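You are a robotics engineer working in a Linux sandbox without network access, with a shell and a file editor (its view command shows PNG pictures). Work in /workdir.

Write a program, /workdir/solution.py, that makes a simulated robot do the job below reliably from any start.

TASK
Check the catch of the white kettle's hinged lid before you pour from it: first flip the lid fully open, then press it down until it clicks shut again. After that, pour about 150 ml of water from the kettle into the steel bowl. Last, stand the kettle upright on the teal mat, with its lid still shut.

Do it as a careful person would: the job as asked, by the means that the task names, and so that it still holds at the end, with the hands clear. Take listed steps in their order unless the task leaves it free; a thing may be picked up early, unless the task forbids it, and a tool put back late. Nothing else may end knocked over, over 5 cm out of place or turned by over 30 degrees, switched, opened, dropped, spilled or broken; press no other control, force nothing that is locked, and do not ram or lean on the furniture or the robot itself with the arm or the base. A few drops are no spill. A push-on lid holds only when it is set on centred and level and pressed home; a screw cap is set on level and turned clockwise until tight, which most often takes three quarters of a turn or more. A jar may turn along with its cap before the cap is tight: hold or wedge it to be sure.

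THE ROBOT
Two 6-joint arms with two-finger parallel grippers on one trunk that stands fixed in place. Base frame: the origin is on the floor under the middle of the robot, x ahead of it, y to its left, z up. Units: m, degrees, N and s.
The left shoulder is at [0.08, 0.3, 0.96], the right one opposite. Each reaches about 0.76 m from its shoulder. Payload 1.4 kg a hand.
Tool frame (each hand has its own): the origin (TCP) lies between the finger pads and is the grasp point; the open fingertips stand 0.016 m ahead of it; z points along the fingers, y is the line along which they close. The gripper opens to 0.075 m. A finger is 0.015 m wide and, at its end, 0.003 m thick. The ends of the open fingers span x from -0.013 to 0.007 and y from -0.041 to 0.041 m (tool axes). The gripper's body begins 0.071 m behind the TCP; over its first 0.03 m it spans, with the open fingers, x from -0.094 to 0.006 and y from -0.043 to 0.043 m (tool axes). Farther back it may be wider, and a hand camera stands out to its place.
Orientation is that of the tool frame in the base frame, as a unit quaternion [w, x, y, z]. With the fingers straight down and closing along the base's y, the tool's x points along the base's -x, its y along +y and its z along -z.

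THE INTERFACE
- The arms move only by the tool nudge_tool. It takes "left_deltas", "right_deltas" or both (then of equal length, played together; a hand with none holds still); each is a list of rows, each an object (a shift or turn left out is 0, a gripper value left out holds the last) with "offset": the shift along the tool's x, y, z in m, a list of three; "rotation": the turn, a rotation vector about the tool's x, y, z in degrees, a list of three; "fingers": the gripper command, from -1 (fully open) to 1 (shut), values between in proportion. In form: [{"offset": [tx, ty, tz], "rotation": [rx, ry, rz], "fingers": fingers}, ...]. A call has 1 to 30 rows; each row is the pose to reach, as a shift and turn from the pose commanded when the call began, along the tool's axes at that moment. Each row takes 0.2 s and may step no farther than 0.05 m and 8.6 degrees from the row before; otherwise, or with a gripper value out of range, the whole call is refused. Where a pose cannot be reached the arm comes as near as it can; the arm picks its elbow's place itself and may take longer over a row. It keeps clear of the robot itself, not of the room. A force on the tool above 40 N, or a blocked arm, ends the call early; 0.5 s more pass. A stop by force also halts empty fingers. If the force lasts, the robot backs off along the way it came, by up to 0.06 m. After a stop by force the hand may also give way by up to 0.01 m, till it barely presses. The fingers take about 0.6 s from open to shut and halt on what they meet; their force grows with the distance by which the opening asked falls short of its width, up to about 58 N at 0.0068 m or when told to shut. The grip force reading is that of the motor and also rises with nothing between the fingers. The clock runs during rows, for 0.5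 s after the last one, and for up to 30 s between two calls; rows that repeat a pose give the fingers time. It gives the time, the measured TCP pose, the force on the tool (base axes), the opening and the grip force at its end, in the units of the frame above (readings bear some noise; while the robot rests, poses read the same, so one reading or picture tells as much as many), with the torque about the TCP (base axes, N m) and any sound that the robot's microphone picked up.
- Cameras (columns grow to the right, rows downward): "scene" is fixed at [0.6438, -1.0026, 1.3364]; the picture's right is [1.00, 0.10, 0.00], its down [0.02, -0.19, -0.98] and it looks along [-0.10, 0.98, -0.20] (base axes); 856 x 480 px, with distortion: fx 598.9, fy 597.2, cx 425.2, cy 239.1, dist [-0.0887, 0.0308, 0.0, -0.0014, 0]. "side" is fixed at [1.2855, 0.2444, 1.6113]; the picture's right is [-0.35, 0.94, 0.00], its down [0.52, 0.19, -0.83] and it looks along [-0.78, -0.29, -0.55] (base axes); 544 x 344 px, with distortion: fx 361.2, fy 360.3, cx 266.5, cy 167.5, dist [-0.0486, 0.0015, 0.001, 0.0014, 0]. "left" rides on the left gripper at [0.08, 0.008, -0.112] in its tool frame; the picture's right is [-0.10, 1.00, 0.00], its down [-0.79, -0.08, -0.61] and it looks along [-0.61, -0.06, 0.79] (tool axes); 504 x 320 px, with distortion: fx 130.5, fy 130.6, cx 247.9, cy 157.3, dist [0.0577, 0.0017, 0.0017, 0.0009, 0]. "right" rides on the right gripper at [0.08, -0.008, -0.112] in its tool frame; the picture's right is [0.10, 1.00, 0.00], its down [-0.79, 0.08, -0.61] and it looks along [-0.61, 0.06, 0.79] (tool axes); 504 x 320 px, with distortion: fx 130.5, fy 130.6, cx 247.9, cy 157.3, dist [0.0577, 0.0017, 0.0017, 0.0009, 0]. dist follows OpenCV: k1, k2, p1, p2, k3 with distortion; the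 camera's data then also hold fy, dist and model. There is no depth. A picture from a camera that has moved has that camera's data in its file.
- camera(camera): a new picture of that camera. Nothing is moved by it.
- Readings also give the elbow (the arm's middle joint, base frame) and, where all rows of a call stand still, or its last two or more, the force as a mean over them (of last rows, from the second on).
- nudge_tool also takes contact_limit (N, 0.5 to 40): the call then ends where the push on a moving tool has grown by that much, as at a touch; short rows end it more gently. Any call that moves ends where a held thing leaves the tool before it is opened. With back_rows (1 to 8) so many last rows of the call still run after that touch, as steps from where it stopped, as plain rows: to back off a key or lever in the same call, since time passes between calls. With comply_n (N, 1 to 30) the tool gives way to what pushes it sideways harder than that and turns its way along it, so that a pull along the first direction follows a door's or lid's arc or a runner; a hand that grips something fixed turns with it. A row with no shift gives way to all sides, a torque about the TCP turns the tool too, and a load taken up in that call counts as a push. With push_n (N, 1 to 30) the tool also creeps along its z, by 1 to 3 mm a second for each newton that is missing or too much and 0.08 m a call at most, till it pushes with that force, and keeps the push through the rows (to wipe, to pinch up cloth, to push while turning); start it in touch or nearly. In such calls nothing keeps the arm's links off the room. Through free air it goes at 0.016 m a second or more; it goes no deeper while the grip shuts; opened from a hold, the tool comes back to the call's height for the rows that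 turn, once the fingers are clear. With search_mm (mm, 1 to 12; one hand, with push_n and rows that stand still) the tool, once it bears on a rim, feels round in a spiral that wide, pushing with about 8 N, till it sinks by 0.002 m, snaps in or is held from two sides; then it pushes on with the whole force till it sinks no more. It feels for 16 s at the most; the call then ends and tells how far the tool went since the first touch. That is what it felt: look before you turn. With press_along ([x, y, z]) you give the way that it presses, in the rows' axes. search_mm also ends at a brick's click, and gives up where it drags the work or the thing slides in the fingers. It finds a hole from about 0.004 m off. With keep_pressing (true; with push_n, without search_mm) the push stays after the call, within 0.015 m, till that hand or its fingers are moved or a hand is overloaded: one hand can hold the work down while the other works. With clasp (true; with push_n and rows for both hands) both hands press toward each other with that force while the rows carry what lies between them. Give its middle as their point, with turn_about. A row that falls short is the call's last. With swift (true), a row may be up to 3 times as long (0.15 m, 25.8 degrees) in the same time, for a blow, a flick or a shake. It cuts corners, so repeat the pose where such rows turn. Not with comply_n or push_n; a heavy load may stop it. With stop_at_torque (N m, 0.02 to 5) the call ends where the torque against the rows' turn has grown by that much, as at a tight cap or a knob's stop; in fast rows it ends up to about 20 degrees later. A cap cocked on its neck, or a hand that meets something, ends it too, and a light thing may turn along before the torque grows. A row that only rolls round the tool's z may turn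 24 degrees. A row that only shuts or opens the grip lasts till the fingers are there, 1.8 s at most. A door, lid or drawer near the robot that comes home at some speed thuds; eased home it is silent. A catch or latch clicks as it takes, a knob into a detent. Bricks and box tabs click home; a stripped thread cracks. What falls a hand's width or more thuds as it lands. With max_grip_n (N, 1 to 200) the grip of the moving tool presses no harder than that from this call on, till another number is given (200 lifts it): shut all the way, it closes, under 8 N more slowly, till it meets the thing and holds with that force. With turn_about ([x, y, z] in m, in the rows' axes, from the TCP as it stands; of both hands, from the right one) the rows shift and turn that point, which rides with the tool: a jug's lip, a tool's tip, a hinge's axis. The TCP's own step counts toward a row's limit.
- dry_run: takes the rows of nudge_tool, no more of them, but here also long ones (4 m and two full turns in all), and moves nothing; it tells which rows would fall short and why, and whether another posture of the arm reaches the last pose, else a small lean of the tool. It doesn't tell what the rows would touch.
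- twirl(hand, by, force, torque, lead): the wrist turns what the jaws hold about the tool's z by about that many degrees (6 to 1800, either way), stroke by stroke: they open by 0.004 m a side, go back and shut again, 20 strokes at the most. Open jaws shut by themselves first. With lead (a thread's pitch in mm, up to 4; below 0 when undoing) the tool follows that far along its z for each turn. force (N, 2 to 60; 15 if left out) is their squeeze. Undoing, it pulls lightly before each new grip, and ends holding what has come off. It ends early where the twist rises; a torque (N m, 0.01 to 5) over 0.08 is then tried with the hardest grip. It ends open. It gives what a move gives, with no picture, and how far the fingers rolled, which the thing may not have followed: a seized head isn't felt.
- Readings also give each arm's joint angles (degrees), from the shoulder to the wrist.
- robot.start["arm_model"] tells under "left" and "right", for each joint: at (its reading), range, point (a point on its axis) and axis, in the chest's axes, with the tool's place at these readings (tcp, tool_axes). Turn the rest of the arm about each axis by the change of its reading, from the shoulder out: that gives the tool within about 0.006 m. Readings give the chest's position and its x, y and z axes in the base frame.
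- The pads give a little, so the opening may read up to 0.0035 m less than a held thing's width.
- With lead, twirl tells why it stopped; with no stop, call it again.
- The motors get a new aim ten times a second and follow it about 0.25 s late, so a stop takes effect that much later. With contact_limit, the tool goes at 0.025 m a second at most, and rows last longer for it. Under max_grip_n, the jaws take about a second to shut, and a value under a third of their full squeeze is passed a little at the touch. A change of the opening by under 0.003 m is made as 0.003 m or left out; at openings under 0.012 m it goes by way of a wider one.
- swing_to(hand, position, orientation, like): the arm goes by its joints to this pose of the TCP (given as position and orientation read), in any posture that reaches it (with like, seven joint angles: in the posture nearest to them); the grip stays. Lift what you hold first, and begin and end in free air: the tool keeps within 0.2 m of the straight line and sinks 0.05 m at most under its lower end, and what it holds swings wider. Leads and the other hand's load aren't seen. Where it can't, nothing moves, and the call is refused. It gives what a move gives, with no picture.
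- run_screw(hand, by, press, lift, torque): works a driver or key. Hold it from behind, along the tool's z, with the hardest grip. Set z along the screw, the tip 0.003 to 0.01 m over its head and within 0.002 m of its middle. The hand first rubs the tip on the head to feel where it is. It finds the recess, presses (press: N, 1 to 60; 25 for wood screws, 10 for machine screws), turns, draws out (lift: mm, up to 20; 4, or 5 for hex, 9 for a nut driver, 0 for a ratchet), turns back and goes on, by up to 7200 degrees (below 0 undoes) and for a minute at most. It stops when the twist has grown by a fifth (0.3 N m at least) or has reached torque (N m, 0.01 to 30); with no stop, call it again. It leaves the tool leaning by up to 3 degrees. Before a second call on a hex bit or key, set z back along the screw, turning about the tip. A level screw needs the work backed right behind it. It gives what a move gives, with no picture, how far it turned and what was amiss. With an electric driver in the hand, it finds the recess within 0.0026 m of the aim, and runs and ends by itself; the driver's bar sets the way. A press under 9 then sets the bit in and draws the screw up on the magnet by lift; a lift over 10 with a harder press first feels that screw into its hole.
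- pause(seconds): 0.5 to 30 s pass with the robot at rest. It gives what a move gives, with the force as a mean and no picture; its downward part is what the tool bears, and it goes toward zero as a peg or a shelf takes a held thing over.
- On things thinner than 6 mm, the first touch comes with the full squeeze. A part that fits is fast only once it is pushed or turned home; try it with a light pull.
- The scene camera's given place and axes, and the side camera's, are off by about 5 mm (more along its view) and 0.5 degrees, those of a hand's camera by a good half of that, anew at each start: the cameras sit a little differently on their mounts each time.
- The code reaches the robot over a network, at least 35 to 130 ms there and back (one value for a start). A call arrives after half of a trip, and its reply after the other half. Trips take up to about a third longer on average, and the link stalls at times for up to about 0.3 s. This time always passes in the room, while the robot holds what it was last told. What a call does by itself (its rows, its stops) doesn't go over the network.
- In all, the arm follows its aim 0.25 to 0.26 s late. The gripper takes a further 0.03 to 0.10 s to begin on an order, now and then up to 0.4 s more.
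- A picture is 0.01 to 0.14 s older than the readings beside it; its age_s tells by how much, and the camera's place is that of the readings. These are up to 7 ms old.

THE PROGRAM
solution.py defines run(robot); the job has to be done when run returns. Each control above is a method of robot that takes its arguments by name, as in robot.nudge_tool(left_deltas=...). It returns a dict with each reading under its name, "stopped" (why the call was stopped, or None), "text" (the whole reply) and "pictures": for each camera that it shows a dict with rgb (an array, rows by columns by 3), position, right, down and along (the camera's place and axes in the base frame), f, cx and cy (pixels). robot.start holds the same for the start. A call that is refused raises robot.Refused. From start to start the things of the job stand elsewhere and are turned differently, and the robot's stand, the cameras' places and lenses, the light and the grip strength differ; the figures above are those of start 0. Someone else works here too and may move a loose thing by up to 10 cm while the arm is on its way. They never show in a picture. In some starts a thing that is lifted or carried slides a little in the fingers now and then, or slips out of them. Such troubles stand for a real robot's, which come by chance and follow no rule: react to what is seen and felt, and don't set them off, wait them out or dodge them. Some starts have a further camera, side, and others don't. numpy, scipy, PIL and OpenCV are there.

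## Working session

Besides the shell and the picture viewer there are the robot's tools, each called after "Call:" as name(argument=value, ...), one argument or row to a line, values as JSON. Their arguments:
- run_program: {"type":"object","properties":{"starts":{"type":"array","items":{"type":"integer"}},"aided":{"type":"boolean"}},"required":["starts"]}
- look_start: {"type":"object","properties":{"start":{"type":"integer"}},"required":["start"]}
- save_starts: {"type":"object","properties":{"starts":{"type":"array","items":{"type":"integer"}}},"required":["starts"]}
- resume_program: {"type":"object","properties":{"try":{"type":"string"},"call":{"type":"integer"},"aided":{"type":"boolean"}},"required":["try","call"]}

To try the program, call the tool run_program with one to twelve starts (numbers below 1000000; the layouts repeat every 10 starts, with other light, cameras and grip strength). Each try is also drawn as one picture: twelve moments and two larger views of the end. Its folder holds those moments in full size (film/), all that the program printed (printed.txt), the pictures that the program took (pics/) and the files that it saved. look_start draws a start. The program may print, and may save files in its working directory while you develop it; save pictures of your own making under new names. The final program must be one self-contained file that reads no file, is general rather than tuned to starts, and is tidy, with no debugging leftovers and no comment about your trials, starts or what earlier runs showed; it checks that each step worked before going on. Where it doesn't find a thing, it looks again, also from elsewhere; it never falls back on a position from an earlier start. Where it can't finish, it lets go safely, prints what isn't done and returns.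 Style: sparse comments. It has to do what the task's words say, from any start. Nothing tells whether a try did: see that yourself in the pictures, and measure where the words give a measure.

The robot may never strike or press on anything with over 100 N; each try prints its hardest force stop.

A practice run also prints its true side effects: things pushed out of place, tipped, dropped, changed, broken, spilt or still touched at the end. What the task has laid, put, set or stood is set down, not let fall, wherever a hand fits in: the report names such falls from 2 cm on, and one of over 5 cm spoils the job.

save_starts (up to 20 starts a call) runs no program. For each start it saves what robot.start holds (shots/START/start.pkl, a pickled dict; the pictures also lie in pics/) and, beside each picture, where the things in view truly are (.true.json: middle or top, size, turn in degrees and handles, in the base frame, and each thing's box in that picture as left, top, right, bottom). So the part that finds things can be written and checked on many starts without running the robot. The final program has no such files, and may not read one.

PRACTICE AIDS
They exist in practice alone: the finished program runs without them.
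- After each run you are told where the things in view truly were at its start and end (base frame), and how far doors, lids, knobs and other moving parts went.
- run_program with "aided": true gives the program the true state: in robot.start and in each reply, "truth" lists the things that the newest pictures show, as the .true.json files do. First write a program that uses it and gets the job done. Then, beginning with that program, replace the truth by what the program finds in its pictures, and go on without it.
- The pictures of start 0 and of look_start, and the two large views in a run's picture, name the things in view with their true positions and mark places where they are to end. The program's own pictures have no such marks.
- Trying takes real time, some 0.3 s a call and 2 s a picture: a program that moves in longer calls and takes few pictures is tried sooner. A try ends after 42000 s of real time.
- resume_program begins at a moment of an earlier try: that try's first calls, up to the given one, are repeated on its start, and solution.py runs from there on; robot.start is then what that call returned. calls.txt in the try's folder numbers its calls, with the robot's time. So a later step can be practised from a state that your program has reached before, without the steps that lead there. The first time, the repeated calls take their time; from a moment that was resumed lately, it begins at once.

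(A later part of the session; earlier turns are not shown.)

Call:
run_program(
  starts=[120,121,142,123,124,125,126,127,128,129,119,100],
  aided=true,
)

```text
start 120: the program ran to its end; ended at 295 s after 335 calls; force stops 0; side effects: none; picture: runs/033_start120/film.png
truly, at the start (base frame, m): kettle lid middle [0.467, 0.134, 1.099], turned to -0.0 degrees (shut 0.0, open 82.0); kettle middle [0.495, 0.133, 0.998], turned -3.0 degrees; steel mixing bowl middle [0.498, -0.248, 0.962], turned 97.0 degrees; silicone mat middle [0.749, 0.045, 0.903], turned 90.0 degrees; silicone spatula middle [0.468, -0.531, 0.906], turned -90.0 degrees; kettle switch middle [0.515, 0.035, 0.922], turned to -0.0 degrees (shut 0.0, open 14.0); medium glass beaker middle [0.701, 0.24, 0.947], turned -102.0 degrees; rinsing beaker middle [0.724, 0.367, 0.963], turned -82.0 degrees; cream jar lid middle [0.665, -0.55, 0.949], turned -80.0 degrees
truly, at the end (base frame, m): kettle lid middle [0.747, 0.035, 1.105], turned to -0.0 degrees (shut 0.0, open 82.0); kettle middle [0.723, 0.021, 1.004], turned -148.0 degrees; steel mixing bowl middle [0.498, -0.248, 0.962], turned 97.0 degrees; silicone mat middle [0.749, 0.045, 0.903], turned 90.0 degrees; silicone spatula middle [0.468, -0.531, 0.906], turned -90.0 degrees; kettle switch middle [0.651, 0.09, 0.928], turned to 0.0 degrees (shut 0.0, open 14.0); cream jar lid middle [0.665, -0.55, 0.949], turned -80.0 degrees; cream jar middle [0.665, -0.55, 0.926], turned -80.0 degrees; large glass beaker middle [0.82, -0.434, 0.963], turned -90.0 degrees
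truly, parts that move: kettle lid turns from 0 (shut) to 82 (open) degrees: -0 at the start, -0 to 82 on the way, -0 at the end; kettle switch turns from 0 (shut) to 14 (open) degrees: -0 at the start, -0 to -0 on the way, 0 at the end; blender run button slides from 0 (shut) to 3 (open) mm: -0 at the start, -0 to -0 on the way, -0 at the end; blender speed switch slides from 0 (shut) to 13 (open) mm: 0 at the start, 0 to 0 on the way, 0 at the end
DOSE 164 ml, weight 10.39, max tilt 90.1, bobs 45, real 3794
[ 294.7  6175 #335] DISC 335 [ 0.500 -0.244  0.900] 0.27

start 121: the program ran to its end; ended at 218 s after 260 calls; force stops 0; side effects: none; picture: runs/033_start121/film.png
truly, at the start (base frame, m): kettle lid middle [0.472, 0.164, 1.099], turned to -0.0 degrees (shut 0.0, open 82.0); kettle middle [0.491, 0.144, 0.998], turned -45.0 degrees; steel mixing bowl middle [0.498, -0.234, 0.962], turned -78.0 degrees; silicone mat middle [0.7, 0.044, 0.903], turned -90.0 degrees; silicone spatula middle [0.468, -0.531, 0.906], turned -90.0 degrees; kettle switch middle [0.44, 0.058, 0.922], turned to -0.0 degrees (shut 0.0, open 14.0); medium glass beaker middle [0.701, 0.223, 0.947], turned -102.0 degrees; rinsing beaker middle [0.724, 0.35, 0.963], turned -82.0 degrees; cream jar lid middle [0.665, -0.55, 0.949], turned -80.0 degrees
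truly, at the end (base frame, m): kettle lid middle [0.687, 0.04, 1.105], turned to -0.0 degrees (shut 0.0, open 82.0); kettle middle [0.663, 0.054, 1.004], turned 152.0 degrees; steel mixing bowl middle [0.498, -0.234, 0.962], turned -79.0 degrees; silicone mat middle [0.7, 0.044, 0.903], turned -90.0 degrees; silicone spatula middle [0.468, -0.531, 0.906], turned -90.0 degrees; cream jar lid middle [0.665, -0.55, 0.949], turned -80.0 degrees; large glass beaker middle [0.82, -0.434, 0.963], turned -90.0 degrees; cream jar middle [0.665, -0.55, 0.926], turned -80.0 degrees; kettle switch middle [0.687, 0.151, 0.928], turned to 0.0 degrees (shut 0.0, open 14.0)
truly, parts that move: kettle lid turns from 0 (shut) to 82 (open) degrees: -0 at the start, -0 to 82 on the way, -0 at the end; kettle switch turns from 0 (shut) to 14 (open) degrees: -0 at the start, -0 to -0 on the way, 0 at the end
DOSE 188 ml, weight 9.57, max tilt 95.8, bobs 47, real 3597
[ 218.1  7491 #260] DISC 260 [ 0.496 -0.246  0.900] 0.27

start 142: the program ran to its end; ended at 271 s after 321 calls; force stops 0; side effects: none; picture: runs/033_start142/film.png
truly, at the start (base frame, m): kettle lid middle [0.484, 0.241, 1.099], turned to -0.0 degrees (shut 0.0, open 82.0); kettle middle [0.456, 0.24, 0.998], turned -177.0 degrees; steel mixing bowl middle [0.546, -0.155, 0.962], turned -142.0 degrees; silicone mat middle [0.713, 0.143, 0.903], turned 102.0 degrees; silicone spatula middle [0.468, -0.481, 0.906], turned -90.0 degrees; kettle switch middle [0.427, 0.336, 0.922], turned to -0.0 degrees (shut 0.0, open 14.0); cream jar lid middle [0.665, -0.5, 0.949], turned -80.0 degrees; cream jar middle [0.665, -0.5, 0.926], turned -80.0 degrees; cream jar lid middle [0.645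, -0.625, 0.949], turned -60.0 degrees
truly, at the end (base frame, m): kettle lid middle [0.714, 0.143, 1.105], turned to -0.0 degrees (shut 0.0, open 82.0); kettle middle [0.687, 0.134, 1.004], turned -161.0 degrees; steel mixing bowl middle [0.546, -0.155, 0.962], turned -142.0 degrees; silicone mat middle [0.713, 0.143, 0.903], turned 102.0 degrees; kettle switch middle [0.633, 0.218, 0.928], turned to 0.0 degrees (shut 0.0, open 14.0); large glass beaker middle [0.82, -0.384, 0.963], turned -90.0 degrees; cream jar lid middle [0.665, -0.5, 0.949], turned -80.0 degrees; silicone spatula middle [0.468, -0.481, 0.906], turned -90.0 degrees; cream jar middle [0.665, -0.5, 0.926], turned -80.0 degrees
truly, parts that move: kettle lid turns from 0 (shut) to 82 (open) degrees: -0 at the start, -0 to 82 on the way, -0 at the end; kettle switch turns from 0 (shut) to 14 (open) degrees: -0 at the start, -0 to -0 on the way, 0 at the end
DOSE 156 ml, weight 9.66, max tilt 93.4, bobs 45, real 3707
Trying again: the kettle has slid in the fingers.
[ 270.6 10075 #321] DISC 321 [ 0.547 -0.157  0.900] 0.27

start 123: the program ran to its end; ended at 280 s after 281 calls; force stops 0; side effects: none; picture: runs/033_start123/film.png
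truly, at the start (base frame, m): kettle lid middle [0.448, 0.152, 1.099], turned to -0.0 degrees (shut 0.0, open 82.0); kettle middle [0.42, 0.159, 0.998], turned 167.0 degrees; steel mixing bowl middle [0.582, -0.218, 0.962], turned 85.0 degrees; silicone mat middle [0.743, 0.044, 0.903], turned -3.0 degrees; kettle switch middle [0.419, 0.259, 0.922], turned to -0.0 degrees (shut 0.0, open 14.0); silicone spatula middle [0.468, -0.531, 0.906], turned -90.0 degrees; medium glass beaker middle [0.701, 0.248, 0.947], turned -102.0 degrees; rinsing beaker middle [0.724, 0.375, 0.963], turned -82.0 degrees; cream jar lid middle [0.665, -0.55, 0.949], turned -80.0 degrees
truly, at the end (base frame, m): kettle lid middle [0.457, 0.154, 1.102], turned to 2.9 degrees (shut 0.0, open 82.0); kettle middle [0.432, 0.167, 0.998], turned 155.0 degrees; steel mixing bowl middle [0.582, -0.218, 0.962], turned 85.0 degrees; silicone mat middle [0.743, 0.044, 0.903], turned -3.0 degrees; kettle switch middle [0.452, 0.264, 0.922], turned to 0.0 degrees (shut 0.0, open 14.0); silicone spatula middle [0.468, -0.531, 0.906], turned -90.0 degrees
truly, parts that move: kettle lid turns from 0 (shut) to 82 (open) degrees: -0 at the start, -0 to 82 on the way, 2.9 at the end; kettle switch turns from 0 (shut) to 14 (open) degrees: -0 at the start, -0 to -0 on the way, 0 at the end
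Trying again: the lid hasn't followed the hand.
Trying again: the lid hasn't followed the hand.
Trying again: the lid hasn't followed the hand.
Not done: check the lid's catch, pour the water, stand the kettle on the mat. Reason: the lid hasn't followed

start 124: the program ran to its end; ended at 201 s after 237 calls; force stops 0; side effects: none; picture: runs/033_start124/film.png
truly, at the start (base frame, m): kettle lid middle [0.493, 0.021, 1.099], turned to -0.0 degrees (shut 0.0, open 82.0); kettle middle [0.484, -0.006, 0.998], turned -109.0 degrees; steel mixing bowl middle [0.51, -0.353, 0.962], turned 2.0 degrees; silicone mat middle [0.7, -0.058, 0.903], turned -90.0 degrees; silicone spatula middle [0.468, -0.631, 0.906], turned -90.0 degrees; kettle switch middle [0.384, 0.004, 0.922], turned to -0.0 degrees (shut 0.0, open 14.0); rinsing beaker middle [0.724, 0.248, 0.963], turned -82.0 degrees; medium glass beaker middle [0.701, 0.121, 0.947], turned -102.0 degrees
truly, at the end (base frame, m): kettle lid middle [0.692, -0.051, 1.105], turned to -0.0 degrees (shut 0.0, open 82.0); kettle middle [0.671, -0.033, 1.004], turned 140.0 degrees; steel mixing bowl middle [0.51, -0.353, 0.962], turned 2.0 degrees; silicone mat middle [0.7, -0.058, 0.903], turned -90.0 degrees; silicone spatula middle [0.468, -0.631, 0.906], turned -90.0 degrees; cream jar lid middle [0.665, -0.65, 0.949], turned -80.0 degrees; large glass beaker middle [0.82, -0.534, 0.963], turned -90.0 degrees; cream jar middle [0.665, -0.65, 0.926], turned -80.0 degrees
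truly, parts that move: kettle lid turns from 0 (shut) to 82 (open) degrees: -0 at the start, -0 to 82 on the way, -0 at the end; kettle switch turns from 0 (shut) to 14 (open) degrees: -0 at the start, -0 to -0 on the way, 0 at the end
DOSE 196 ml, weight 9.07, max tilt 93.6, bobs 46, real 3585
[ 201.3  7220 #237] DISC 237 [ 0.510 -0.350  0.900] 0.27

start 125: the program ran to its end; ended at 229 s after 294 calls; force stops 0; side effects: none; picture: runs/033_start125/film.png
truly, at the start (base frame, m): kettle lid middle [0.439, 0.095, 1.099], turned to -0.0 degrees (shut 0.0, open 82.0); kettle middle [0.433, 0.123, 0.998], turned 103.0 degrees; steel mixing bowl middle [0.455, -0.21, 0.962], turned -177.0 degrees; silicone mat middle [0.716, -0.019, 0.903], turned 9.0 degrees; kettle switch middle [0.522, 0.168, 0.922], turned to -0.0 degrees (shut 0.0, open 14.0); silicone spatula middle [0.468, -0.581, 0.906], turned -90.0 degrees; medium glass beaker middle [0.701, 0.188, 0.947], turned -102.0 degrees; rinsing beaker middle [0.724, 0.315, 0.963], turned -82.0 degrees
truly, at the end (base frame, m): kettle lid middle [0.715, -0.022, 1.105], turned to -0.0 degrees (shut 0.0, open 82.0); kettle middle [0.689, -0.032, 1.004], turned -159.0 degrees; steel mixing bowl middle [0.455, -0.21, 0.962], turned -177.0 degrees; silicone mat middle [0.716, -0.019, 0.903], turned 9.0 degrees; silicone spatula middle [0.468, -0.581, 0.906], turned -90.0 degrees; kettle switch middle [0.632, 0.05, 0.928], turned to 0.0 degrees (shut 0.0, open 14.0); cream jar lid middle [0.665, -0.6, 0.949], turned -80.0 degrees; cream jar middle [0.665, -0.6, 0.926], turned -80.0 degrees; large glass beaker middle [0.82, -0.484, 0.963], turned -90.0 degrees
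truly, parts that move: kettle lid turns from 0 (shut) to 82 (open) degrees: -0 at the start, -0 to 82 on the way, -0 at the end; kettle switch turns from 0 (shut) to 14 (open) degrees: -0 at the start, -0 to -0 on the way, 0 at the end
DOSE 184 ml, weight 8.80, max tilt 95.8, bobs 47, real 3571
[ 229.0  8969 #294] DISC 294 [ 0.455 -0.210  0.900] 0.27

start 126: the program ran to its end; ended at 276 s after 303 calls; force stops 0; side effects: none; picture: runs/033_start126/film.png
truly, at the start (base frame, m): kettle lid middle [0.543, 0.227, 1.099], turned to -0.0 degrees (shut 0.0, open 82.0); kettle middle [0.542, 0.199, 0.998], turned -90.0 degrees; steel mixing bowl middle [0.478, -0.252, 0.962], turned -101.0 degrees; silicone mat middle [0.754, 0.14, 0.903], turned -175.0 degrees; kettle switch middle [0.446, 0.174, 0.922], turned to -0.0 degrees (shut 0.0, open 14.0); silicone spatula middle [0.468, -0.581, 0.906], turned -90.0 degrees; medium glass beaker middle [0.701, 0.315, 0.947], turned -102.0 degrees; rinsing beaker middle [0.724, 0.442, 0.963], turned -82.0 degrees
truly, at the end (base frame, m): kettle lid middle [0.746, 0.138, 1.105], turned to -0.0 degrees (shut 0.0, open 82.0); kettle middle [0.724, 0.121, 1.004], turned -142.0 degrees; steel mixing bowl middle [0.478, -0.252, 0.962], turned -101.0 degrees; silicone mat middle [0.754, 0.14, 0.903], turned -175.0 degrees; kettle switch middle [0.645, 0.182, 0.928], turned to 0.0 degrees (shut 0.0, open 14.0); silicone spatula middle [0.468, -0.581, 0.906], turned -90.0 degrees; large glass beaker middle [0.82, -0.484, 0.963], turned -90.0 degrees
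truly, parts that move: kettle lid turns from 0 (shut) to 82 (open) degrees: -0 at the start, -0 to 82 on the way, -0 at the end; kettle switch turns from 0 (shut) to 14 (open) degrees: -0 at the start, -0 to -0 on the way, 0 at the end
DOSE 136 ml, weight 9.45, max tilt 92.6, bobs 46, real 3888
[ 276.0  9405 #303] DISC 303 [ 0.489 -0.249  0.900] 0.27

start 127: the program ran to its end; ended at 258 s after 302 calls; force stops 0; side effects: none; picture: runs/033_start127/film.png
truly, at the start (base frame, m): kettle lid middle [0.424, 0.178, 1.099], turned to -0.0 degrees (shut 0.0, open 82.0); kettle middle [0.417, 0.15, 0.998], turned -102.0 degrees; steel mixing bowl middle [0.461, -0.22, 0.962], turned -34.0 degrees; silicone mat middle [0.709, 0.119, 0.903], turned -155.0 degrees; kettle switch middle [0.318, 0.148, 0.922], turned to -0.0 degrees (shut 0.0, open 14.0); silicone spatula middle [0.468, -0.581, 0.906], turned -90.0 degrees; medium glass beaker middle [0.701, 0.312, 0.947], turned -102.0 degrees; rinsing beaker middle [0.724, 0.439, 0.963], turned -82.0 degrees
truly, at the end (base frame, m): kettle lid middle [0.702, 0.112, 1.105], turned to -0.0 degrees (shut 0.0, open 82.0); kettle middle [0.679, 0.096, 1.004], turned -143.0 degrees; steel mixing bowl middle [0.461, -0.22, 0.962], turned -35.0 degrees; silicone mat middle [0.709, 0.119, 0.903], turned -155.0 degrees; kettle switch middle [0.602, 0.158, 0.928], turned to 0.0 degrees (shut 0.0, open 14.0); silicone spatula middle [0.468, -0.581, 0.906], turned -90.0 degrees
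truly, parts that move: kettle lid turns from 0 (shut) to 82 (open) degrees: -0 at the start, -0 to 82 on the way, -0 at the end; kettle switch turns from 0 (shut) to 14 (open) degrees: -0 at the start, -0 to -0 on the way, 0 at the end
DOSE 156 ml, weight 9.70, max tilt 91.7, bobs 45, real 3611
[ 257.7  7691 #302] DISC 302 [ 0.466 -0.223  0.900] 0.27

start 128: the program ran to its end; ended at 257 s after 316 calls; force stops 0; side effects: none; picture: runs/033_start128/film.png
truly, at the start (base frame, m): kettle lid middle [0.459, 0.247, 1.099], turned to -0.0 degrees (shut 0.0, open 82.0); kettle middle [0.455, 0.219, 0.998], turned -97.0 degrees; steel mixing bowl middle [0.561, -0.165, 0.962], turned 1.0 degrees; silicone mat middle [0.734, 0.19, 0.903], turned -23.0 degrees; kettle switch middle [0.357, 0.206, 0.922], turned to -0.0 degrees (shut 0.0, open 14.0); silicone spatula middle [0.468, -0.481, 0.906], turned -90.0 degrees; medium glass beaker middle [0.654, 0.379, 0.947], turned -102.0 degrees; cream jar lid middle [0.665, -0.5, 0.949], turned -80.0 degrees; cream jar middle [0.665, -0.5, 0.926], turned -80.0 degrees; cream jar lid middle [0.645, -0.625, 0.949], turned -60.0 degrees
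truly, at the end (base frame, m): kettle lid middle [0.724, 0.182, 1.105], turned to -0.0 degrees (shut 0.0, open 82.0); kettle middle [0.703, 0.163, 1.004], turned -138.0 degrees; steel mixing bowl middle [0.561, -0.165, 0.962], turned 1.0 degrees; silicone mat middle [0.734, 0.19, 0.903], turned -23.0 degrees; large glass beaker middle [0.82, -0.384, 0.963], turned -90.0 degrees; kettle switch middle [0.621, 0.219, 0.928], turned to 0.0 degrees (shut 0.0, open 14.0); cream jar lid middle [0.665, -0.5, 0.949], turned -80.0 degrees; cream jar middle [0.665, -0.5, 0.926], turned -80.0 degrees; silicone spatula middle [0.468, -0.481, 0.906], turned -90.0 degrees
truly, parts that move: kettle lid turns from 0 (shut) to 82 (open) degrees: -0 at the start, -0 to 82 on the way, -0 at the end; kettle switch turns from 0 (shut) to 14 (open) degrees: -0 at the start, -0 to -0 on the way, 0 at the end
DOSE 163 ml, weight 9.16, max tilt 93.9, bobs 57, real 4526
[ 257.1  9211 #316] DISC 316 [ 0.567 -0.164  0.900] 0.26

start 129: the program ran to its end; ended at 225 s after 274 calls; force stops 0; side effects: none; picture: runs/033_start129/film.png
truly, at the start (base frame, m): kettle lid middle [0.5, 0.165, 1.099], turned to -0.0 degrees (shut 0.0, open 82.0); kettle middle [0.476, 0.151, 0.998], turned -150.0 degrees; steel mixing bowl middle [0.647, -0.166, 0.962], turned 154.0 degrees; silicone mat middle [0.7, 0.171, 0.903], turned -90.0 degrees; kettle switch middle [0.406, 0.222, 0.922], turned to -0.0 degrees (shut 0.0, open 14.0); silicone spatula middle [0.468, -0.581, 0.906], turned -90.0 degrees; medium glass beaker middle [0.701, 0.35, 0.947], turned -102.0 degrees
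truly, at the end (base frame, m): kettle lid middle [0.694, 0.158, 1.105], turned to -0.0 degrees (shut 0.0, open 82.0); kettle middle [0.668, 0.146, 1.004], turned -153.0 degrees; steel mixing bowl middle [0.647, -0.166, 0.962], turned 154.0 degrees; silicone mat middle [0.7, 0.171, 0.903], turned -90.0 degrees; large glass beaker middle [0.82, -0.484, 0.963], turned -90.0 degrees; blender run button middle [1.024, -0.268, 0.96], slid to -0.0 (shut 0.0, open 0.003); stick blender middle [1.006, -0.384, 0.931], turned -9.0 degrees; cream jar lid middle [0.665, -0.6, 0.949], turned -80.0 degrees; cream jar middle [0.665, -0.6, 0.926], turned -80.0 degrees
truly, parts that move: kettle lid turns from 0 (shut) to 82 (open) degrees: -0 at the start, -0 to 82 on the way, -0 at the end; kettle switch turns from 0 (shut) to 14 (open) degrees: -0 at the start, -0 to -0 on the way, 0 at the end; blender run button slides from 0 (shut) to 3 (open) mm: -0 at the start, -0 to -0 on the way, -0 at the end
DOSE 151 ml, weight 8.84, max tilt 92.9, bobs 48, real 3934
[ 225.2  8604 #274] DISC 274 [ 0.650 -0.174  0.900] 0.27

start 119: the program ran to its end; ended at 357 s after 409 calls; force stops 0; side effects: none; picture: runs/033_start119/film.png
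truly, at the start (base frame, m): kettle lid middle [0.5, 0.165, 1.099], turned to -0.0 degrees (shut 0.0, open 82.0); kettle middle [0.476, 0.151, 0.998], turned -150.0 degrees; steel mixing bowl middle [0.647, -0.166, 0.962], turned 154.0 degrees; silicone mat middle [0.7, 0.171, 0.903], turned -90.0 degrees; kettle switch middle [0.406, 0.222, 0.922], turned to -0.0 degrees (shut 0.0, open 14.0); silicone spatula middle [0.468, -0.581, 0.906], turned -90.0 degrees; medium glass beaker middle [0.701, 0.35, 0.947], turned -102.0 degrees
truly, at the end (base frame, m): kettle lid middle [0.698, 0.171, 1.105], turned to -0.0 degrees (shut 0.0, open 82.0); kettle middle [0.673, 0.159, 1.004], turned -155.0 degrees; steel mixing bowl middle [0.647, -0.166, 0.962], turned 154.0 degrees; silicone mat middle [0.7, 0.171, 0.903], turned -90.0 degrees; blender run button middle [1.024, -0.268, 0.96], slid to -0.0 (shut 0.0, open 0.003); large glass beaker middle [0.82, -0.484, 0.963], turned -90.0 degrees; stick blender middle [1.006, -0.384, 0.931], turned -9.0 degrees; kettle switch middle [0.61, 0.236, 0.928], turned to 0.0 degrees (shut 0.0, open 14.0); blender cord middle [0.964, 0.163, 0.908]
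truly, parts that move: kettle lid turns from 0 (shut) to 82 (open) degrees: -0 at the start, -0 to 82 on the way, -0 at the end; kettle switch turns from 0 (shut) to 14 (open) degrees: -0 at the start, -0 to -0 on the way, 0 at the end; blender run button slides from 0 (shut) to 3 (open) mm: -0 at the start, -0 to -0 on the way, -0 at the end
Trying again: the left arm was stopped (stopped (left hand): the held thing left the tool; the commanded pose
Trying again: the lid hasn't followed the hand.
DOSE 144 ml, weight 8.17, max tilt 92.8, bobs 69, real 5755
[ 357.1  7734 #409] DISC 409 [ 0.643 -0.169  0.900] 0.27

start 100: the program ran to its end; ended at 281 s after 320 calls; force stops 0; side effects: none; picture: runs/033_start100/film.png
truly, at the start (base frame, m): kettle lid middle [0.467, 0.134, 1.099], turned to -0.0 degrees (shut 0.0, open 82.0); kettle middle [0.495, 0.133, 0.998], turned -3.0 degrees; steel mixing bowl middle [0.498, -0.248, 0.962], turned 97.0 degrees; silicone mat middle [0.749, 0.045, 0.903], turned 90.0 degrees; silicone spatula middle [0.468, -0.531, 0.906], turned -90.0 degrees; kettle switch middle [0.515, 0.035, 0.922], turned to -0.0 degrees (shut 0.0, open 14.0); medium glass beaker middle [0.701, 0.24, 0.947], turned -102.0 degrees; rinsing beaker middle [0.724, 0.367, 0.963], turned -82.0 degrees
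truly, at the end (base frame, m): kettle lid middle [0.746, 0.036, 1.105], turned to -0.0 degrees (shut 0.0, open 82.0); kettle middle [0.721, 0.023, 1.004], turned -152.0 degrees; steel mixing bowl middle [0.498, -0.248, 0.962], turned 97.0 degrees; silicone mat middle [0.749, 0.045, 0.903], turned 90.0 degrees; silicone spatula middle [0.468, -0.531, 0.906], turned -90.0 degrees; kettle switch middle [0.654, 0.097, 0.928], turned to 0.0 degrees (shut 0.0, open 14.0); large glass beaker middle [0.82, -0.434, 0.963], turned -90.0 degrees
truly, parts that move: kettle lid turns from 0 (shut) to 82 (open) degrees: -0 at the start, -0 to 82 on the way, -0 at the end; kettle switch turns from 0 (shut) to 14 (open) degrees: -0 at the start, -0 to -0 on the way, 0 at the end; blender run button slides from 0 (shut) to 3 (open) mm: -0 at the start, -0 to -0 on the way, -0 at the end; blender speed switch slides from 0 (shut) to 13 (open) mm: 0 at the start, 0 to 0 on the way, 0 at the end
DOSE 145 ml, weight 10.68, max tilt 90.7, bobs 46, real 3034
[ 280.9  3309 #320] DISC 320 [ 0.497 -0.247  0.900] 0.27
```

```bash
cd /workdir
cut -c1-215 runs/033_start123/log.txt | grep -v 'go [lr] F' | sed -n 1,70p
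```

```text
[   0.0     0 #0] == withdraw gaps 0.075 0.075
[   2.4     3 #1] == withdraw gaps 0.075 0.075
[   4.8    11 #4] find bowl [ 0.575 -0.219  0.900] [0.81 0.58] [[0.582, -0.218, 0.962]]
[   4.8    12 #4] find kettle [0.443 0.154 0.900] [0.47 0.57]  lid -0.0 [0.448, 0.152, 1.099] yaw 167.0 tilt 0 foot 0.9
[   4.8    12 #4]    yaw 165
[   4.8    12 #4] == start_over gaps 0.075 0.075
[  11.6    18 #6]   sight l 0.85 K [0.439 0.151 0.899] yaw 166 up [0.03 0.00] tool [ 0.064 -0.011  0.281]  lid -0.0 [0.448, 0.152, 1.099] yaw 167.0 tilt 0 foot 0.9
[  11.6    21 #8] find kettle [0.443 0.154 0.900] [0.46 0.58]  lid -0.0 [0.448, 0.152, 1.099] yaw 167.0 tilt 0 foot 0.9
[  11.6    21 #8]    yaw 166
[  18.0    29 #11]   sight r 0.77 K [0.454 0.168 0.924] yaw 167 up [-0.02 -0.06] tool [0.151 0.080 0.178]  lid -0.0 [0.448, 0.152, 1.099] yaw 167.0 tilt 0 foot 0.9
[  20.4    32 #14]   sight r 0.78 K [0.454 0.160 0.925] yaw 165 up [-0.03 -0.04] tool [0.124 0.067 0.105]  lid -0.0 [0.448, 0.152, 1.099] yaw 167.0 tilt 0 foot 0.9
[  22.4    36 #17]   sight r 0.77 K [0.451 0.163 0.923] yaw 166 up [-0.03 -0.06] tool [0.124 0.029 0.097]  lid -0.0 [0.448, 0.152, 1.099] yaw 167.0 tilt 0 foot 0.9
[  23.7    39 #19]   sight r 0.75 K [0.452 0.168 0.922] yaw 167 up [-0.04 -0.09] tool [ 0.125 -0.013  0.093]  lid -0.0 [0.447, 0.153, 1.099] yaw 166.0 tilt 0 foot 0.9
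[  25.1    43 #21]   grip r 0.68 0.0208 held [ 0.126 -0.013  0.093] [ 0.02 -0.96 -0.29] com [ 0.0069 -0.1191 -0.0104] K [0.453 0.168 0.923] up [-0.05 -0.09  0.99] W 11  lid -0.0 [0.447, 0.153, 1.099] yaw 166.0 tilt 
[  25.1    43 #21] calibrated [ 0.2 -0.1  0.8  4.2  0.3 -0.3]
[  25.1    43 #21] == take_handle gaps 0.075 0.0208
[  25.1    44 #22]   sight l 0.83 K [0.436 0.151 0.901] yaw 165 up [0.04 0.01] tool [0.026 0.001 0.272]  lid -0.0 [0.447, 0.153, 1.099] yaw 166.0 tilt 0 foot 0.9
[  26.5    47 #24]   sight l 0.89 K [0.441 0.152 0.903] yaw 165 up [0.03 0.01] tool [-0.003  0.002  0.263]  lid -0.0 [0.447, 0.153, 1.099] yaw 166.0 tilt 0 foot 0.9
[  28.5    52 #27]   sight l 0.87 K [0.441 0.154 0.904] yaw 166 up [0.02 0.01] tool [-0.007  0.001  0.259]  lid -0.0 [0.447, 0.153, 1.099] yaw 166.0 tilt 0 foot 0.9
[  30.2    56 #30]   sight l 0.75 K [0.440 0.151 0.903] yaw 166 up [0.02 0.01] tool [-0.005 -0.004  0.238]  lid -0.0 [0.447, 0.153, 1.099] yaw 166.0 tilt 0 foot 0.9
[  31.2    59 #32]   sight l 0.78 K [0.442 0.150 0.903] yaw 166 up [0.01 0.01] tool [-0.006 -0.000  0.224]  lid -0.0 [0.447, 0.153, 1.099] yaw 166.0 tilt 0 foot 0.9
[  32.6    63 #34]   sight l 0.77 K [0.441 0.150 0.903] yaw 166 up [0.02 0.01] tool [-0.006 -0.002  0.223]  lid 0.0 [0.447, 0.153, 1.099] yaw 166.0 tilt 0 foot 0.9
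[  32.6    63 #34] == take_knob gaps 0.0225 0.0208
[  52.0   112 #59] popped gaps 0.0217 0.0209 errL [-3.  1. -2.] errR [10. -1.  1.] F [0. 0. 0.] [0. 0. 0.]  lid 36.3 [0.447, 0.15, 1.133] yaw 164.0 tilt 0 foot 0.9
[  56.2   121 #61] >> nudge_tool ['stopped in row 8 (left hand): the held thing left the tool; the commanded pose is now the measured one']
[  56.2   121 #61] TROUBLE in swing_lid the left arm was stopped (stopped in row 8 (left hand): the held thing left the tool; the commanded pose is now the measured one) best 0  lid 36.3 [0.447, 0.15, 1.133] yaw 164
[  59.9   130 #65] swung 85 est 85.1 gaps 0.0489 0.0208 errL [ 0.  1. -0.] errR [11. -1.  1.] F [0. 0. 0.] [0. 0. 0.]  lid 82.0 [0.41, 0.161, 1.156] yaw 164.0 tilt 0 foot 0.9
[  66.7   145 #68] swung 15 est 15.7 gaps 0.0 0.0208 errL [-2. -1.  0.] errR [11. -1.  1.] F [0. 0. 0.] [0. 0. 0.]  lid 2.9 [0.458, 0.147, 1.102] yaw 164.0 tilt 0 foot 0.9
[  66.7   145 #68] TROUBLE in check_lid the lid hasn't followed the hand best 0  lid 2.9 [0.458, 0.147, 1.102] yaw 164.0 tilt 0 foot 0.9
Trying again: the lid hasn't followed the hand.
[  69.9   151 #71] == withdraw gaps 0.0484 0.0208
[  76.1   161 #75] == withdraw gaps 0.0484 0.0488
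[  80.5   167 #78] find bowl [ 0.575 -0.219  0.900] [0.81 0.56] [[0.582, -0.218, 0.962]]
[  80.5   167 #78] find kettle [0.453 0.150 0.900] [0.44 0.54]  lid 2.9 [0.458, 0.147, 1.102] yaw 164.0 tilt 0 foot 0.9
[  80.5   168 #78]    yaw 165
[  80.5   168 #78] == start_over gaps 0.0484 0.0488
[  83.9   171 #80]   sight l 0.86 K [0.457 0.144 0.902] yaw 164 up [-0.01  0.02] tool [ 0.060 -0.006  0.281]  lid 2.9 [0.458, 0.147, 1.102] yaw 164.0 tilt 0 foot 0.9
[  83.9   174 #82] find kettle [0.453 0.150 0.900] [0.43 0.54]  lid 2.9 [0.458, 0.147, 1.102] yaw 164.0 tilt 0 foot 0.9
[  83.9   174 #82]    yaw 164
[  90.5   181 #85]   sight r 0.71 K [0.466 0.164 0.924] yaw 164 up [-0.04 -0.08] tool [0.143 0.079 0.185]  lid 2.9 [0.458, 0.147, 1.102] yaw 164.0 tilt 0 foot 0.9
[  92.9   184 #88]   sight r 0.78 K [0.463 0.155 0.925] yaw 162 up [-0.03 -0.04] tool [0.120 0.066 0.101]  lid 2.9 [0.458, 0.147, 1.102] yaw 164.0 tilt 0 foot 0.9
[  94.9   187 #91]   sight r 0.75 K [0.461 0.158 0.924] yaw 161 up [-0.03 -0.06] tool [0.123 0.035 0.094]  lid 2.9 [0.458, 0.147, 1.102] yaw 164.0 tilt 0 foot 0.9
[  96.8   191 #94]   sight r 0.73 K [0.462 0.161 0.923] yaw 160 up [-0.04 -0.07] tool [ 0.123 -0.010  0.094]  lid 2.9 [0.457, 0.149, 1.102] yaw 162.0 tilt 0 foot 0.9
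[ 102.0   200 #101]   grip r 0.71 0.0205 held [ 0.127 -0.012  0.088] [ 0.02 -0.97 -0.26] com [ 0.0039 -0.1189 -0.0113] K [0.452 0.148 0.900] up [ 0.00 -0.00  1.00] W 11  lid 2.9 [0.457, 0.15, 1.102] yaw 161.0 tilt 0
[ 102.0   200 #101] calibrated [ 0.1  0.3  1.0  3.1  0.1 -0.6]
[ 102.0   200 #101] == take_handle gaps 0.0484 0.0205
[ 102.0   201 #102]   sight l 0.8 K [0.455 0.146 0.903] yaw 161 up [-0.01  0.02] tool [0.025 0.002 0.274]  lid 2.9 [0.457, 0.15, 1.102] yaw 161.0 tilt 0 foot 0.9
[ 103.3   204 #104]   sight l 0.91 K [0.456 0.148 0.906] yaw 161 up [-0.01  0.02] tool [-0.003  0.004  0.264]  lid 2.9 [0.457, 0.15, 1.102] yaw 161.0 tilt 0 foot 0.9
[ 105.0   208 #107]   sight l 0.9 K [0.457 0.147 0.906] yaw 160 up [-0.01  0.02] tool [-0.004 -0.000  0.262]  lid 2.9 [0.457, 0.15, 1.102] yaw 161.0 tilt 0 foot 0.9
[ 107.6   213 #111]   sight l 0.79 K [0.456 0.147 0.906] yaw 161 up [-0.01  0.02] tool [-0.006 -0.000  0.237]  lid 2.9 [0.457, 0.15, 1.102] yaw 161.0 tilt 0 foot 0.9
[ 109.3   217 #114]   sight l 0.78 K [0.460 0.147 0.906] yaw 162 up [-0.03  0.02] tool [-0.005 -0.001  0.226]  lid 2.9 [0.457, 0.15, 1.102] yaw 161.0 tilt 0 foot 0.9
[ 110.9   221 #116]   sight l 0.77 K [0.459 0.146 0.905] yaw 162 up [-0.03  0.02] tool [-0.005 -0.002  0.226]  lid 2.9 [0.457, 0.15, 1.102] yaw 161.0 tilt 0 foot 0.9
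[ 110.9   221 #116] == take_knob gaps 0.0209 0.0205
[ 122.3   247 #131] popped gaps 0.0203 0.0207 errL [-1.  1. -2.] errR [-2.  1. -2.] F [0. 0. 0.] [0. 0. 0.]  lid 18.4 [0.454, 0.151, 1.117] yaw 161.0 tilt 0 foot 0.9
[ 125.7   254 #133] >> nudge_tool ['stopped in row 5 (left hand): the held thing left the tool; the commanded pose is now the measured one']
[ 125.7   254 #133] TROUBLE in swing_lid the left arm was stopped (stopped in row 5 (left hand): the held thing left the tool; the commanded pose is now the measured one) best 0  lid 18.4 [0.454, 0.151, 1.117] yaw 1
[ 130.2   265 #137] swung 85 est 84.7 gaps 0.0484 0.0205 errL [ 0. -0.  0.] errR [-1.  0. -2.] F [0. 0. 0.] [0. 0. 0.]  lid 2.9 [0.457, 0.15, 1.102] yaw 161.0 tilt 0 foot 0.9
[ 136.6   277 #140] swung 15 est 16.0 gaps 0.0 0.0205 errL [-1. -1.  1.] errR [-1.  0. -2.] F [0. 0. 0.] [0. 0. 0.]  lid 2.9 [0.457, 0.15, 1.102] yaw 161.0 tilt 0 foot 0.9
[ 136.6   277 #140] TROUBLE in check_lid the lid hasn't followed the hand best 0  lid 2.9 [0.457, 0.15, 1.102] yaw 161.0 tilt 0 foot 0.9
Trying again: the lid hasn't followed the hand.
[ 139.8   283 #143] == withdraw gaps 0.0484 0.0205
[ 146.3   293 #147] == withdraw gaps 0.0484 0.0486
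[ 150.7   299 #150] find bowl [ 0.575 -0.219  0.900] [0.82 0.57] [[0.582, -0.218, 0.962]]
[ 150.7   300 #150] find kettle [0.453 0.151 0.900] [0.42 0.56]  lid 2.9 [0.457, 0.15, 1.102] yaw 161.0 tilt 0 foot 0.9
[ 150.7   300 #150]    yaw 160
[ 150.7   300 #150] == start_over gaps 0.0484 0.0486
[ 154.2   304 #152]   sight l 0.85 K [0.456 0.145 0.902] yaw 161 up [-0.01  0.02] tool [ 0.055 -0.003  0.283]  lid 2.9 [0.457, 0.15, 1.102] yaw 161.0 tilt 0 foot 0.9
[ 154.2   308 #154] find kettle [0.453 0.152 0.900] [0.42 0.56]  lid 2.9 [0.457, 0.15, 1.102] yaw 161.0 tilt 0 foot 0.9
[ 154.2   308 #154]    yaw 161
[ 160.4   315 #157]   sight r 0.73 K [0.466 0.166 0.925] yaw 161 up [-0.05 -0.08] tool [0.139 0.080 0.185]  lid 2.9 [0.457, 0.15, 1.102] yaw 161.0 tilt 0 foot 0.9
```

```bash
cd /workdir; cat dev/mont.py | head -20; grep -h -B1 '== take_knob' runs/033_*/log.txt | grep -v '^--' | cut -c1-130 | paste - - | awk '{print}' | cut -c1-220 | head -50; grep -H -E 'popped' runs/033_*/log.txt | cut -c1-140; cut -c1-215 runs/033_start119/log.txt | grep -E 'TROUBLE|Trying|swung|popped|pressed|>>|take_knob'
```

```text
#!/usr/bin/env python3
# mont.py out cols scale files[:x0,y0,x1,y1]...
import sys,cv2,numpy as np,os
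def mont(ims,cols,out):
    h=max(i.shape[0] for i in ims);w=max(i.shape[1] for i in ims)
    ims=[cv2.copyMakeBorder(i,0,h-i.shape[0],0,w-i.shape[1],0) for i in ims]
    while len(ims)%cols: ims.append(np.zeros_like(ims[0]))
    cv2.imwrite(out,np.vstack([np.hstack(ims[i:i+cols]) for i in range(0,len(ims),cols)]))
if __name__=='__main__':
    out,cols,width=sys.argv[1],int(sys.argv[2]),int(sys.argv[3])
    ims=[]
    for f in sys.argv[4:]:
        f,*c=f.split(':');im=cv2.imread(f)
        if c:
            x0,y0,x1,y1=map(int,c[0].split(','));im=im[y0:y1,x0:x1]
        s=width/im.shape[1];im=cv2.resize(im,None,fx=s,fy=s,interpolation=cv2.INTER_CUBIC if s>1 else cv2.INTER_AREA)
        cv2.putText(im,os.path.basename(f)[:-4],(3,14),0,0.45,(0,255,255),1);ims.append(im)
    mont(ims,cols,out)
[  23.3    48 #20]   sight l 0.7 K [0.455 0.104 0.888] yaw -1 up [0.05 0.19] tool [-0.017 -0.013  0.224]  lid 0.0 [0.467, 0.134, 1	[  23.3    48 #20] == take_knob gaps 0.0227 0.075
[  46.7    95 #41]   sight l 0.7 K [0.465 0.120 0.892] yaw -101 up [-0.00  0.08] tool [-0.005 -0.005  0.223]  lid 0.0 [0.466, 0.13	[  46.7    95 #41] == take_knob gaps 0.0225 0.075
[  84.3   164 #78]   sight l 0.8 K [0.448 0.104 0.900] yaw 165 up [0.04 0.08] tool [-0.005  0.002  0.226]  lid 0.0 [0.456, 0.119, 	[  84.3   164 #78] == take_knob gaps 0.0227 0.0216
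[  19.9    34 #20]   sight l 0.83 K [0.501 0.156 0.912] yaw -152 up [-0.01  0.05] tool [-0.006 -0.003  0.223]  lid -0.0 [0.501, 0.	[  19.9    34 #20] == take_knob gaps 0.0226 0.0749
[  53.0   101 #58]   sight l 0.75 K [0.477 0.161 0.912] yaw 159 up [-0.04  0.05] tool [-0.006  0.002  0.226]  lid 0.0 [0.472, 0.17	[  53.0   101 #58] == take_knob gaps 0.0226 0.0209
[ 108.2   212 #116]   sight l 0.75 K [0.473 0.162 0.916] yaw 157 up [-0.06  0.06] tool [-0.005  0.001  0.225]  lid 2.9 [0.465, 0.1	[ 108.2   212 #116] == take_knob gaps 0.0226 0.0209
[ 180.9   366 #188]   sight l 0.78 K [0.474 0.169 0.916] yaw 151 up [-0.06  0.07] tool [-0.004  0.002  0.225]  lid 2.9 [0.464, 0.1	[ 180.9   366 #188] == take_knob gaps 0.0223 0.0209
[  25.1    49 #22]   sight l 0.56 K [0.476 0.120 0.892] yaw 1 up [-0.08  0.08] tool [-0.011 -0.007  0.224]  lid 0.0 [0.467, 0.134,	[  25.1    49 #22] == take_knob gaps 0.0227 0.0749
[  53.8   100 #48]   sight l 0.67 K [0.463 0.101 0.896] yaw -104 up [0.00 0.09] tool [-0.004 -0.006  0.224]  lid -0.0 [0.463, 0.11	[  53.8   100 #48] == take_knob gaps 0.0227 0.0749
[  92.8   171 #88]   sight l 0.78 K [0.456 0.093 0.902] yaw 167 up [0.05 0.08] tool [-0.005  0.002  0.225]  lid 0.0 [0.461, 0.111,	[  92.8   171 #88] == take_knob gaps 0.0227 0.021
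[  25.9    50 #23]   sight l 0.71 K [0.464 0.180 0.901] yaw -45 up [ 0.01 -0.07] tool [-0.013 -0.007  0.222]  lid 0.1 [0.472, 0.16	[  25.9    50 #23] == take_knob gaps 0.0227 0.0751
[  51.7    99 #48]   sight l 0.83 K [0.463 0.175 0.899] yaw -161 up [-0.01 -0.05] tool [-0.006 -0.003  0.225]  lid 0.0 [0.456, 0.1	[  51.7    99 #48] == take_knob gaps 0.0227 0.0751
[  82.6   155 #84]   sight l 0.79 K [0.457 0.181 0.898] yaw 154 up [-0.02 -0.05] tool [-0.005 -0.001  0.226]  lid 0.0 [0.446, 0.17	[  82.6   155 #84] == take_knob gaps 0.0227 0.0208
[  32.6    63 #34]   sight l 0.77 K [0.441 0.150 0.903] yaw 166 up [0.02 0.01] tool [-0.006 -0.002  0.223]  lid 0.0 [0.447, 0.153,	[  32.6    63 #34] == take_knob gaps 0.0225 0.0208
[ 110.9   221 #116]   sight l 0.77 K [0.459 0.146 0.905] yaw 162 up [-0.03  0.02] tool [-0.005 -0.002  0.226]  lid 2.9 [0.457, 0.1	[ 110.9   221 #116] == take_knob gaps 0.0209 0.0205
[ 175.3   349 #181]   sight l 0.76 K [0.460 0.147 0.905] yaw 159 up [-0.03  0.03] tool [-0.005 -0.002  0.226]  lid 2.9 [0.456, 0.1	[ 175.3   349 #181] == take_knob gaps 0.0216 0.0208
[ 238.0   479 #245]   sight l 0.78 K [0.457 0.152 0.906] yaw 156 up [-0.02  0.02] tool [-0.004 -0.002  0.224]  lid 2.9 [0.456, 0.1	[ 238.0   479 #245] == take_knob gaps 0.0215 0.0208
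[  21.2    39 #19]   sight l 0.76 K [0.498 0.028 0.896] yaw -108 up [-0.02 -0.01] tool [-0.009 -0.005  0.220]  lid 0.0 [0.493, 0.0	[  21.2    39 #19] == take_knob gaps 0.0226 0.075
[  56.6   118 #55]   sight l 0.71 K [0.428 0.046 0.896] yaw 150 up [ 0.05 -0.01] tool [-0.001 -0.000  0.225]  lid 0.0 [0.433, 0.03	[  56.6   118 #55] == take_knob gaps 0.0226 0.0209
[  19.0    41 #19]   sight l 0.92 K [0.465 0.090 0.909] yaw 102 up [-0.08 -0.01] tool [-0.007  0.005  0.227]  lid 0.0 [0.439, 0.09	[  19.0    41 #19] == take_knob gaps 0.0224 0.0749
[  49.4   100 #55]   sight l 0.73 K [0.464 0.099 0.909] yaw 137 up [-0.06 -0.02] tool [-0.005  0.003  0.224]  lid 0.0 [0.439, 0.10	[  49.4   100 #55] == take_knob gaps 0.0224 0.0209
[  25.2    47 #23]   sight l 0.76 K [0.550 0.224 0.899] yaw -90 up [-0.04  0.03] tool [-0.008 -0.005  0.221]  lid 0.0 [0.543, 0.22	[  25.2    47 #23] == take_knob gaps 0.023 0.0749
[  63.0   131 #59]   sight l 0.81 K [0.483 0.214 0.900] yaw 173 up [-0.02  0.04] tool [-0.006  0.000  0.224]  lid 0.0 [0.479, 0.22	[  63.0   131 #59] == take_knob gaps 0.023 0.0209
[  24.8    45 #23]   sight l 0.65 K [0.433 0.168 0.895] yaw -100 up [-0.01  0.06] tool [-0.006 -0.007  0.224]  lid 0.0 [0.424, 0.1	[  24.8    45 #23] == take_knob gaps 0.0224 0.0749
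[  64.0   120 #62]   sight l 0.82 K [0.418 0.162 0.899] yaw 153 up [0.04 0.07] tool [-0.005 -0.001  0.226]  lid 0.0 [0.423, 0.178,	[  64.0   120 #62] == take_knob gaps 0.0228 0.0208
[  21.1    41 #20]   sight l 0.71 K [0.462 0.242 0.896] yaw -97 up [0.00 0.04] tool [-0.005 -0.009  0.228]  lid 0.0 [0.46, 0.246, 	[  21.1    41 #20] == take_knob gaps 0.0226 0.0749
[  55.5   110 #57]   sight l 0.82 K [0.450 0.239 0.897] yaw -175 up [0.04 0.04] tool [-0.005 -0.003  0.224]  lid 0.0 [0.455, 0.246	[  55.5   110 #57] == take_knob gaps 0.0226 0.0211
[  22.1    42 #23]   sight l 0.81 K [0.502 0.150 0.903] yaw -153 up [-0.01  0.05] tool [-0.007 -0.007  0.228]  lid 0.0 [0.5, 0.165	[  22.1    42 #23] == take_knob gaps 0.0228 0.075
[  54.7   108 #62]   sight l 0.76 K [0.476 0.158 0.903] yaw 166 up [-0.04  0.05] tool [-0.007 -0.003  0.227]  lid 0.0 [0.471, 0.17	[  54.7   108 #62] == take_knob gaps 0.0228 0.0215
[  33.1    67 #34]   sight l 0.8 K [0.496 0.224 0.912] yaw -176 up [-0.04  0.07] tool [-0.006 -0.001  0.225]  lid 0.0 [0.484, 0.24	[  33.1    67 #34] == take_knob gaps 0.0227 0.021
runs/033_start100/log.txt:[ 100.7   202 #98] popped gaps 0.0227 0.0216 errL [-1.  0. -3.] errR [ 6. -5. -1.] F [0. 0. 0.] [0. 0. 0.]  lid 27
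runs/033_start119/log.txt:[ 117.6   233 #128] popped gaps 0.0226 0.0209 errL [-1.  1. -3.] errR [0. 0. 1.] F [0. 0. 0.] [0. 0. 0.]  lid 18.9
runs/033_start120/log.txt:[ 111.8   217 #111] popped gaps 0.0227 0.021 errL [-5.  1.  6.] errR [ 7. -1. -1.] F [0. 0. 0.] [0. 0. 0.]  lid 27
runs/033_start121/log.txt:[  95.4   185 #101] popped gaps 0.0227 0.0208 errL [-1.  1. -2.] errR [ 3. -1. -0.] F [0. 0. 0.] [0. 0. 0.]  lid 1
runs/033_start123/log.txt:[  52.0   112 #59] popped gaps 0.0217 0.0209 errL [-3.  1. -2.] errR [10. -1.  1.] F [0. 0. 0.] [0. 0. 0.]  lid 36
runs/033_start123/log.txt:[ 122.3   247 #131] popped gaps 0.0203 0.0207 errL [-1.  1. -2.] errR [-2.  1. -2.] F [0. 0. 0.] [0. 0. 0.]  lid 1
runs/033_start123/log.txt:[ 186.6   376 #196] popped gaps 0.0209 0.0208 errL [-1.  3. -2.] errR [-2.  2.  1.] F [0. 0. 0.] [0. 0. 0.]  lid 1
runs/033_start123/log.txt:[ 251.3   509 #262] popped gaps 0.0208 0.0208 errL [-2.  2. -2.] errR [-0.  2. -1.] F [0. 0. 0.] [0. 0. 0.]  lid 2
runs/033_start124/log.txt:[  76.2   163 #79] popped gaps 0.0226 0.0209 errL [-3.  2. -4.] errR [ 9. -3.  1.] F [0. 0. 0.] [0. 0. 0.]  lid 38
runs/033_start125/log.txt:[  59.8   124 #69] popped gaps 0.0224 0.0209 errL [-2.  1. -3.] errR [1. 1. 2.] F [0. 0. 0.] [0. 0. 0.]  lid 15.8 
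runs/033_start126/log.txt:[  80.4   172 #79] popped gaps 0.0227 0.0209 errL [-4. -1.  9.] errR [7. 1. 3.] F [0. 0. 0.] [0. 0. 0.]  lid 19.9 
runs/033_start127/log.txt:[  79.5   156 #81] popped gaps 0.0224 0.0208 errL [-1.  2. -3.] errR [ 3.  0. -1.] F [0. 0. 0.] [0. 0. 0.]  lid 20
runs/033_start128/log.txt:[  70.9   146 #77] popped gaps 0.0226 0.0211 errL [-2.  0. -2.] errR [ 3. -1. -2.] F [0. 0. 0.] [0. 0. 0.]  lid 26
runs/033_start129/log.txt:[  66.2   139 #77] popped gaps 0.0228 0.0215 errL [-2.  1.  0.] errR [ 3. -2. -2.] F [0. 0. 0.] [0. 0. 0.]  lid 18
runs/033_start142/log.txt:[  54.0   116 #60] popped gaps 0.0227 0.021 errL [-5. -0. -6.] errR [ 8. -1.  0.] F [0. 0. 0.] [0. 0. 0.]  lid 36.
[  19.9    34 #20] == take_knob gaps 0.0226 0.0749
[  53.0   101 #58] == take_knob gaps 0.0226 0.0209
[  63.2   124 #70] >> swing_to ['stopped (left hand): the held thing left the tool; the commanded pose is now the measured one']
[  63.2   124 #70] TROUBLE in pull_catch the left arm was stopped (stopped (left hand): the held thing left the tool; the commanded pose is now the measured one) best 0  lid 0.0 [0.472, 0.172, 1.099] yaw 160.0 tilt 
[  63.2   124 #70] TROUBLE in check_lid the left arm was stopped (stopped (left hand): the held thing left the tool; the commanded pose is now the measured one) best 0  lid 0.0 [0.472, 0.172, 1.099] yaw 160.0 tilt 0
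Trying again: the left arm was stopped (stopped (left hand): the held thing left the tool; the commanded pose is now the measured one).
[  71.4   141 #75] >> nudge_tool ['stopped in row 4 (right hand): the arm was blocked; the commanded pose is now the measured one']
[ 108.2   212 #116] == take_knob gaps 0.0226 0.0209
[ 117.6   233 #128] popped gaps 0.0226 0.0209 errL [-1.  1. -3.] errR [0. 0. 1.] F [0. 0. 0.] [0. 0. 0.]  lid 18.9 [0.462, 0.177, 1.117] yaw 157.0 tilt 0 foot 0.9
[ 121.2   241 #131] swung 95 est 83.0 gaps 0.0233 0.0209 errL [ 8. -5. 11.] errR [-2.  1. -0.] F [0. 0. 0.] [0. 0. 0.]  lid 82.0 [0.417, 0.197, 1.156] yaw 157.0 tilt 1 foot 0.899
[ 123.9   247 #132] >> nudge_tool ['stopped in row 9 (left hand): the held thing left the tool; the commanded pose is now the measured one']
[ 123.9   247 #132] TROUBLE in swing_lid the left arm was stopped (stopped in row 9 (left hand): the held thing left the tool; the commanded pose is now the measured one) best 0  lid 82.0 [0.417, 0.197, 1.156] yaw 1
[ 128.7   258 #136] swung 85 est 85.4 gaps 0.0485 0.0209 errL [-0.  0. -0.] errR [1. 0. 1.] F [0. 0. 0.] [0. 0. 0.]  lid 2.9 [0.465, 0.176, 1.102] yaw 157.0 tilt 0 foot 0.9
[ 135.0   272 #139] swung 15 est 15.8 gaps 0.0 0.0206 errL [-0.  0.  1.] errR [1. 0. 1.] F [0. 0. 0.] [0. 0. 0.]  lid 2.9 [0.465, 0.176, 1.102] yaw 157.0 tilt 0 foot 0.9
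[ 135.0   272 #139] TROUBLE in check_lid the lid hasn't followed the hand best 0  lid 2.9 [0.465, 0.176, 1.102] yaw 157.0 tilt 0 foot 0.9
Trying again: the lid hasn't followed the hand.
[ 180.9   366 #188] == take_knob gaps 0.0223 0.0209
[ 185.4   374 #193] >> swing_to ['heard: click']
[ 186.8   379 #195] pressed gaps 0.0223 0.0209 errL [-1. -1. -3.] errR [1. 2. 1.] F [0. 0. 0.] [0. 0. 0.]  lid 0.0 [0.464, 0.182, 1.099] yaw 151.0 tilt 0 foot 0.9
```

```bash
cd /workdir; ls runs/033_start123/pics | grep left.png | head -12; ls runs/027_start113/pics | grep left.png | head -12; python3 dev/mont.py /tmp/o.png 3 600 runs/033_start123/pics/034_left.png:170,90,330,210 runs/033_start123/pics/116_left.png:170,90,330,210 runs/033_start123/pics/114_left.png:170,90,330,210
```

```text
000_left.png
007_left.png
025_left.png
027_left.png
030_left.png
034_left.png
036_left.png
038_left.png
092_left.png
117_left.png
119_left.png
122_left.png
000_left.png
007_left.png
028_left.png
031_left.png
035_left.png
037_left.png
039_left.png
042_left.png
176_left.png
179_left.png
183_left.png
187_left.png[ WARN:0@0.022] global loadsave.cpp:275 findDecoder imread_('runs/033_start123/pics/116_left.png'): can't open/read file: check file path/integrity
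Traceback (most recent call last):
  File "/workdir/dev/mont.py", line 15, in <module>
    x0,y0,x1,y1=map(int,c[0].split(','));im=im[y0:y1,x0:x1]
                                            ~~^^^^^^^^^^^^^
TypeError: 'NoneType' object is not subscriptable
```

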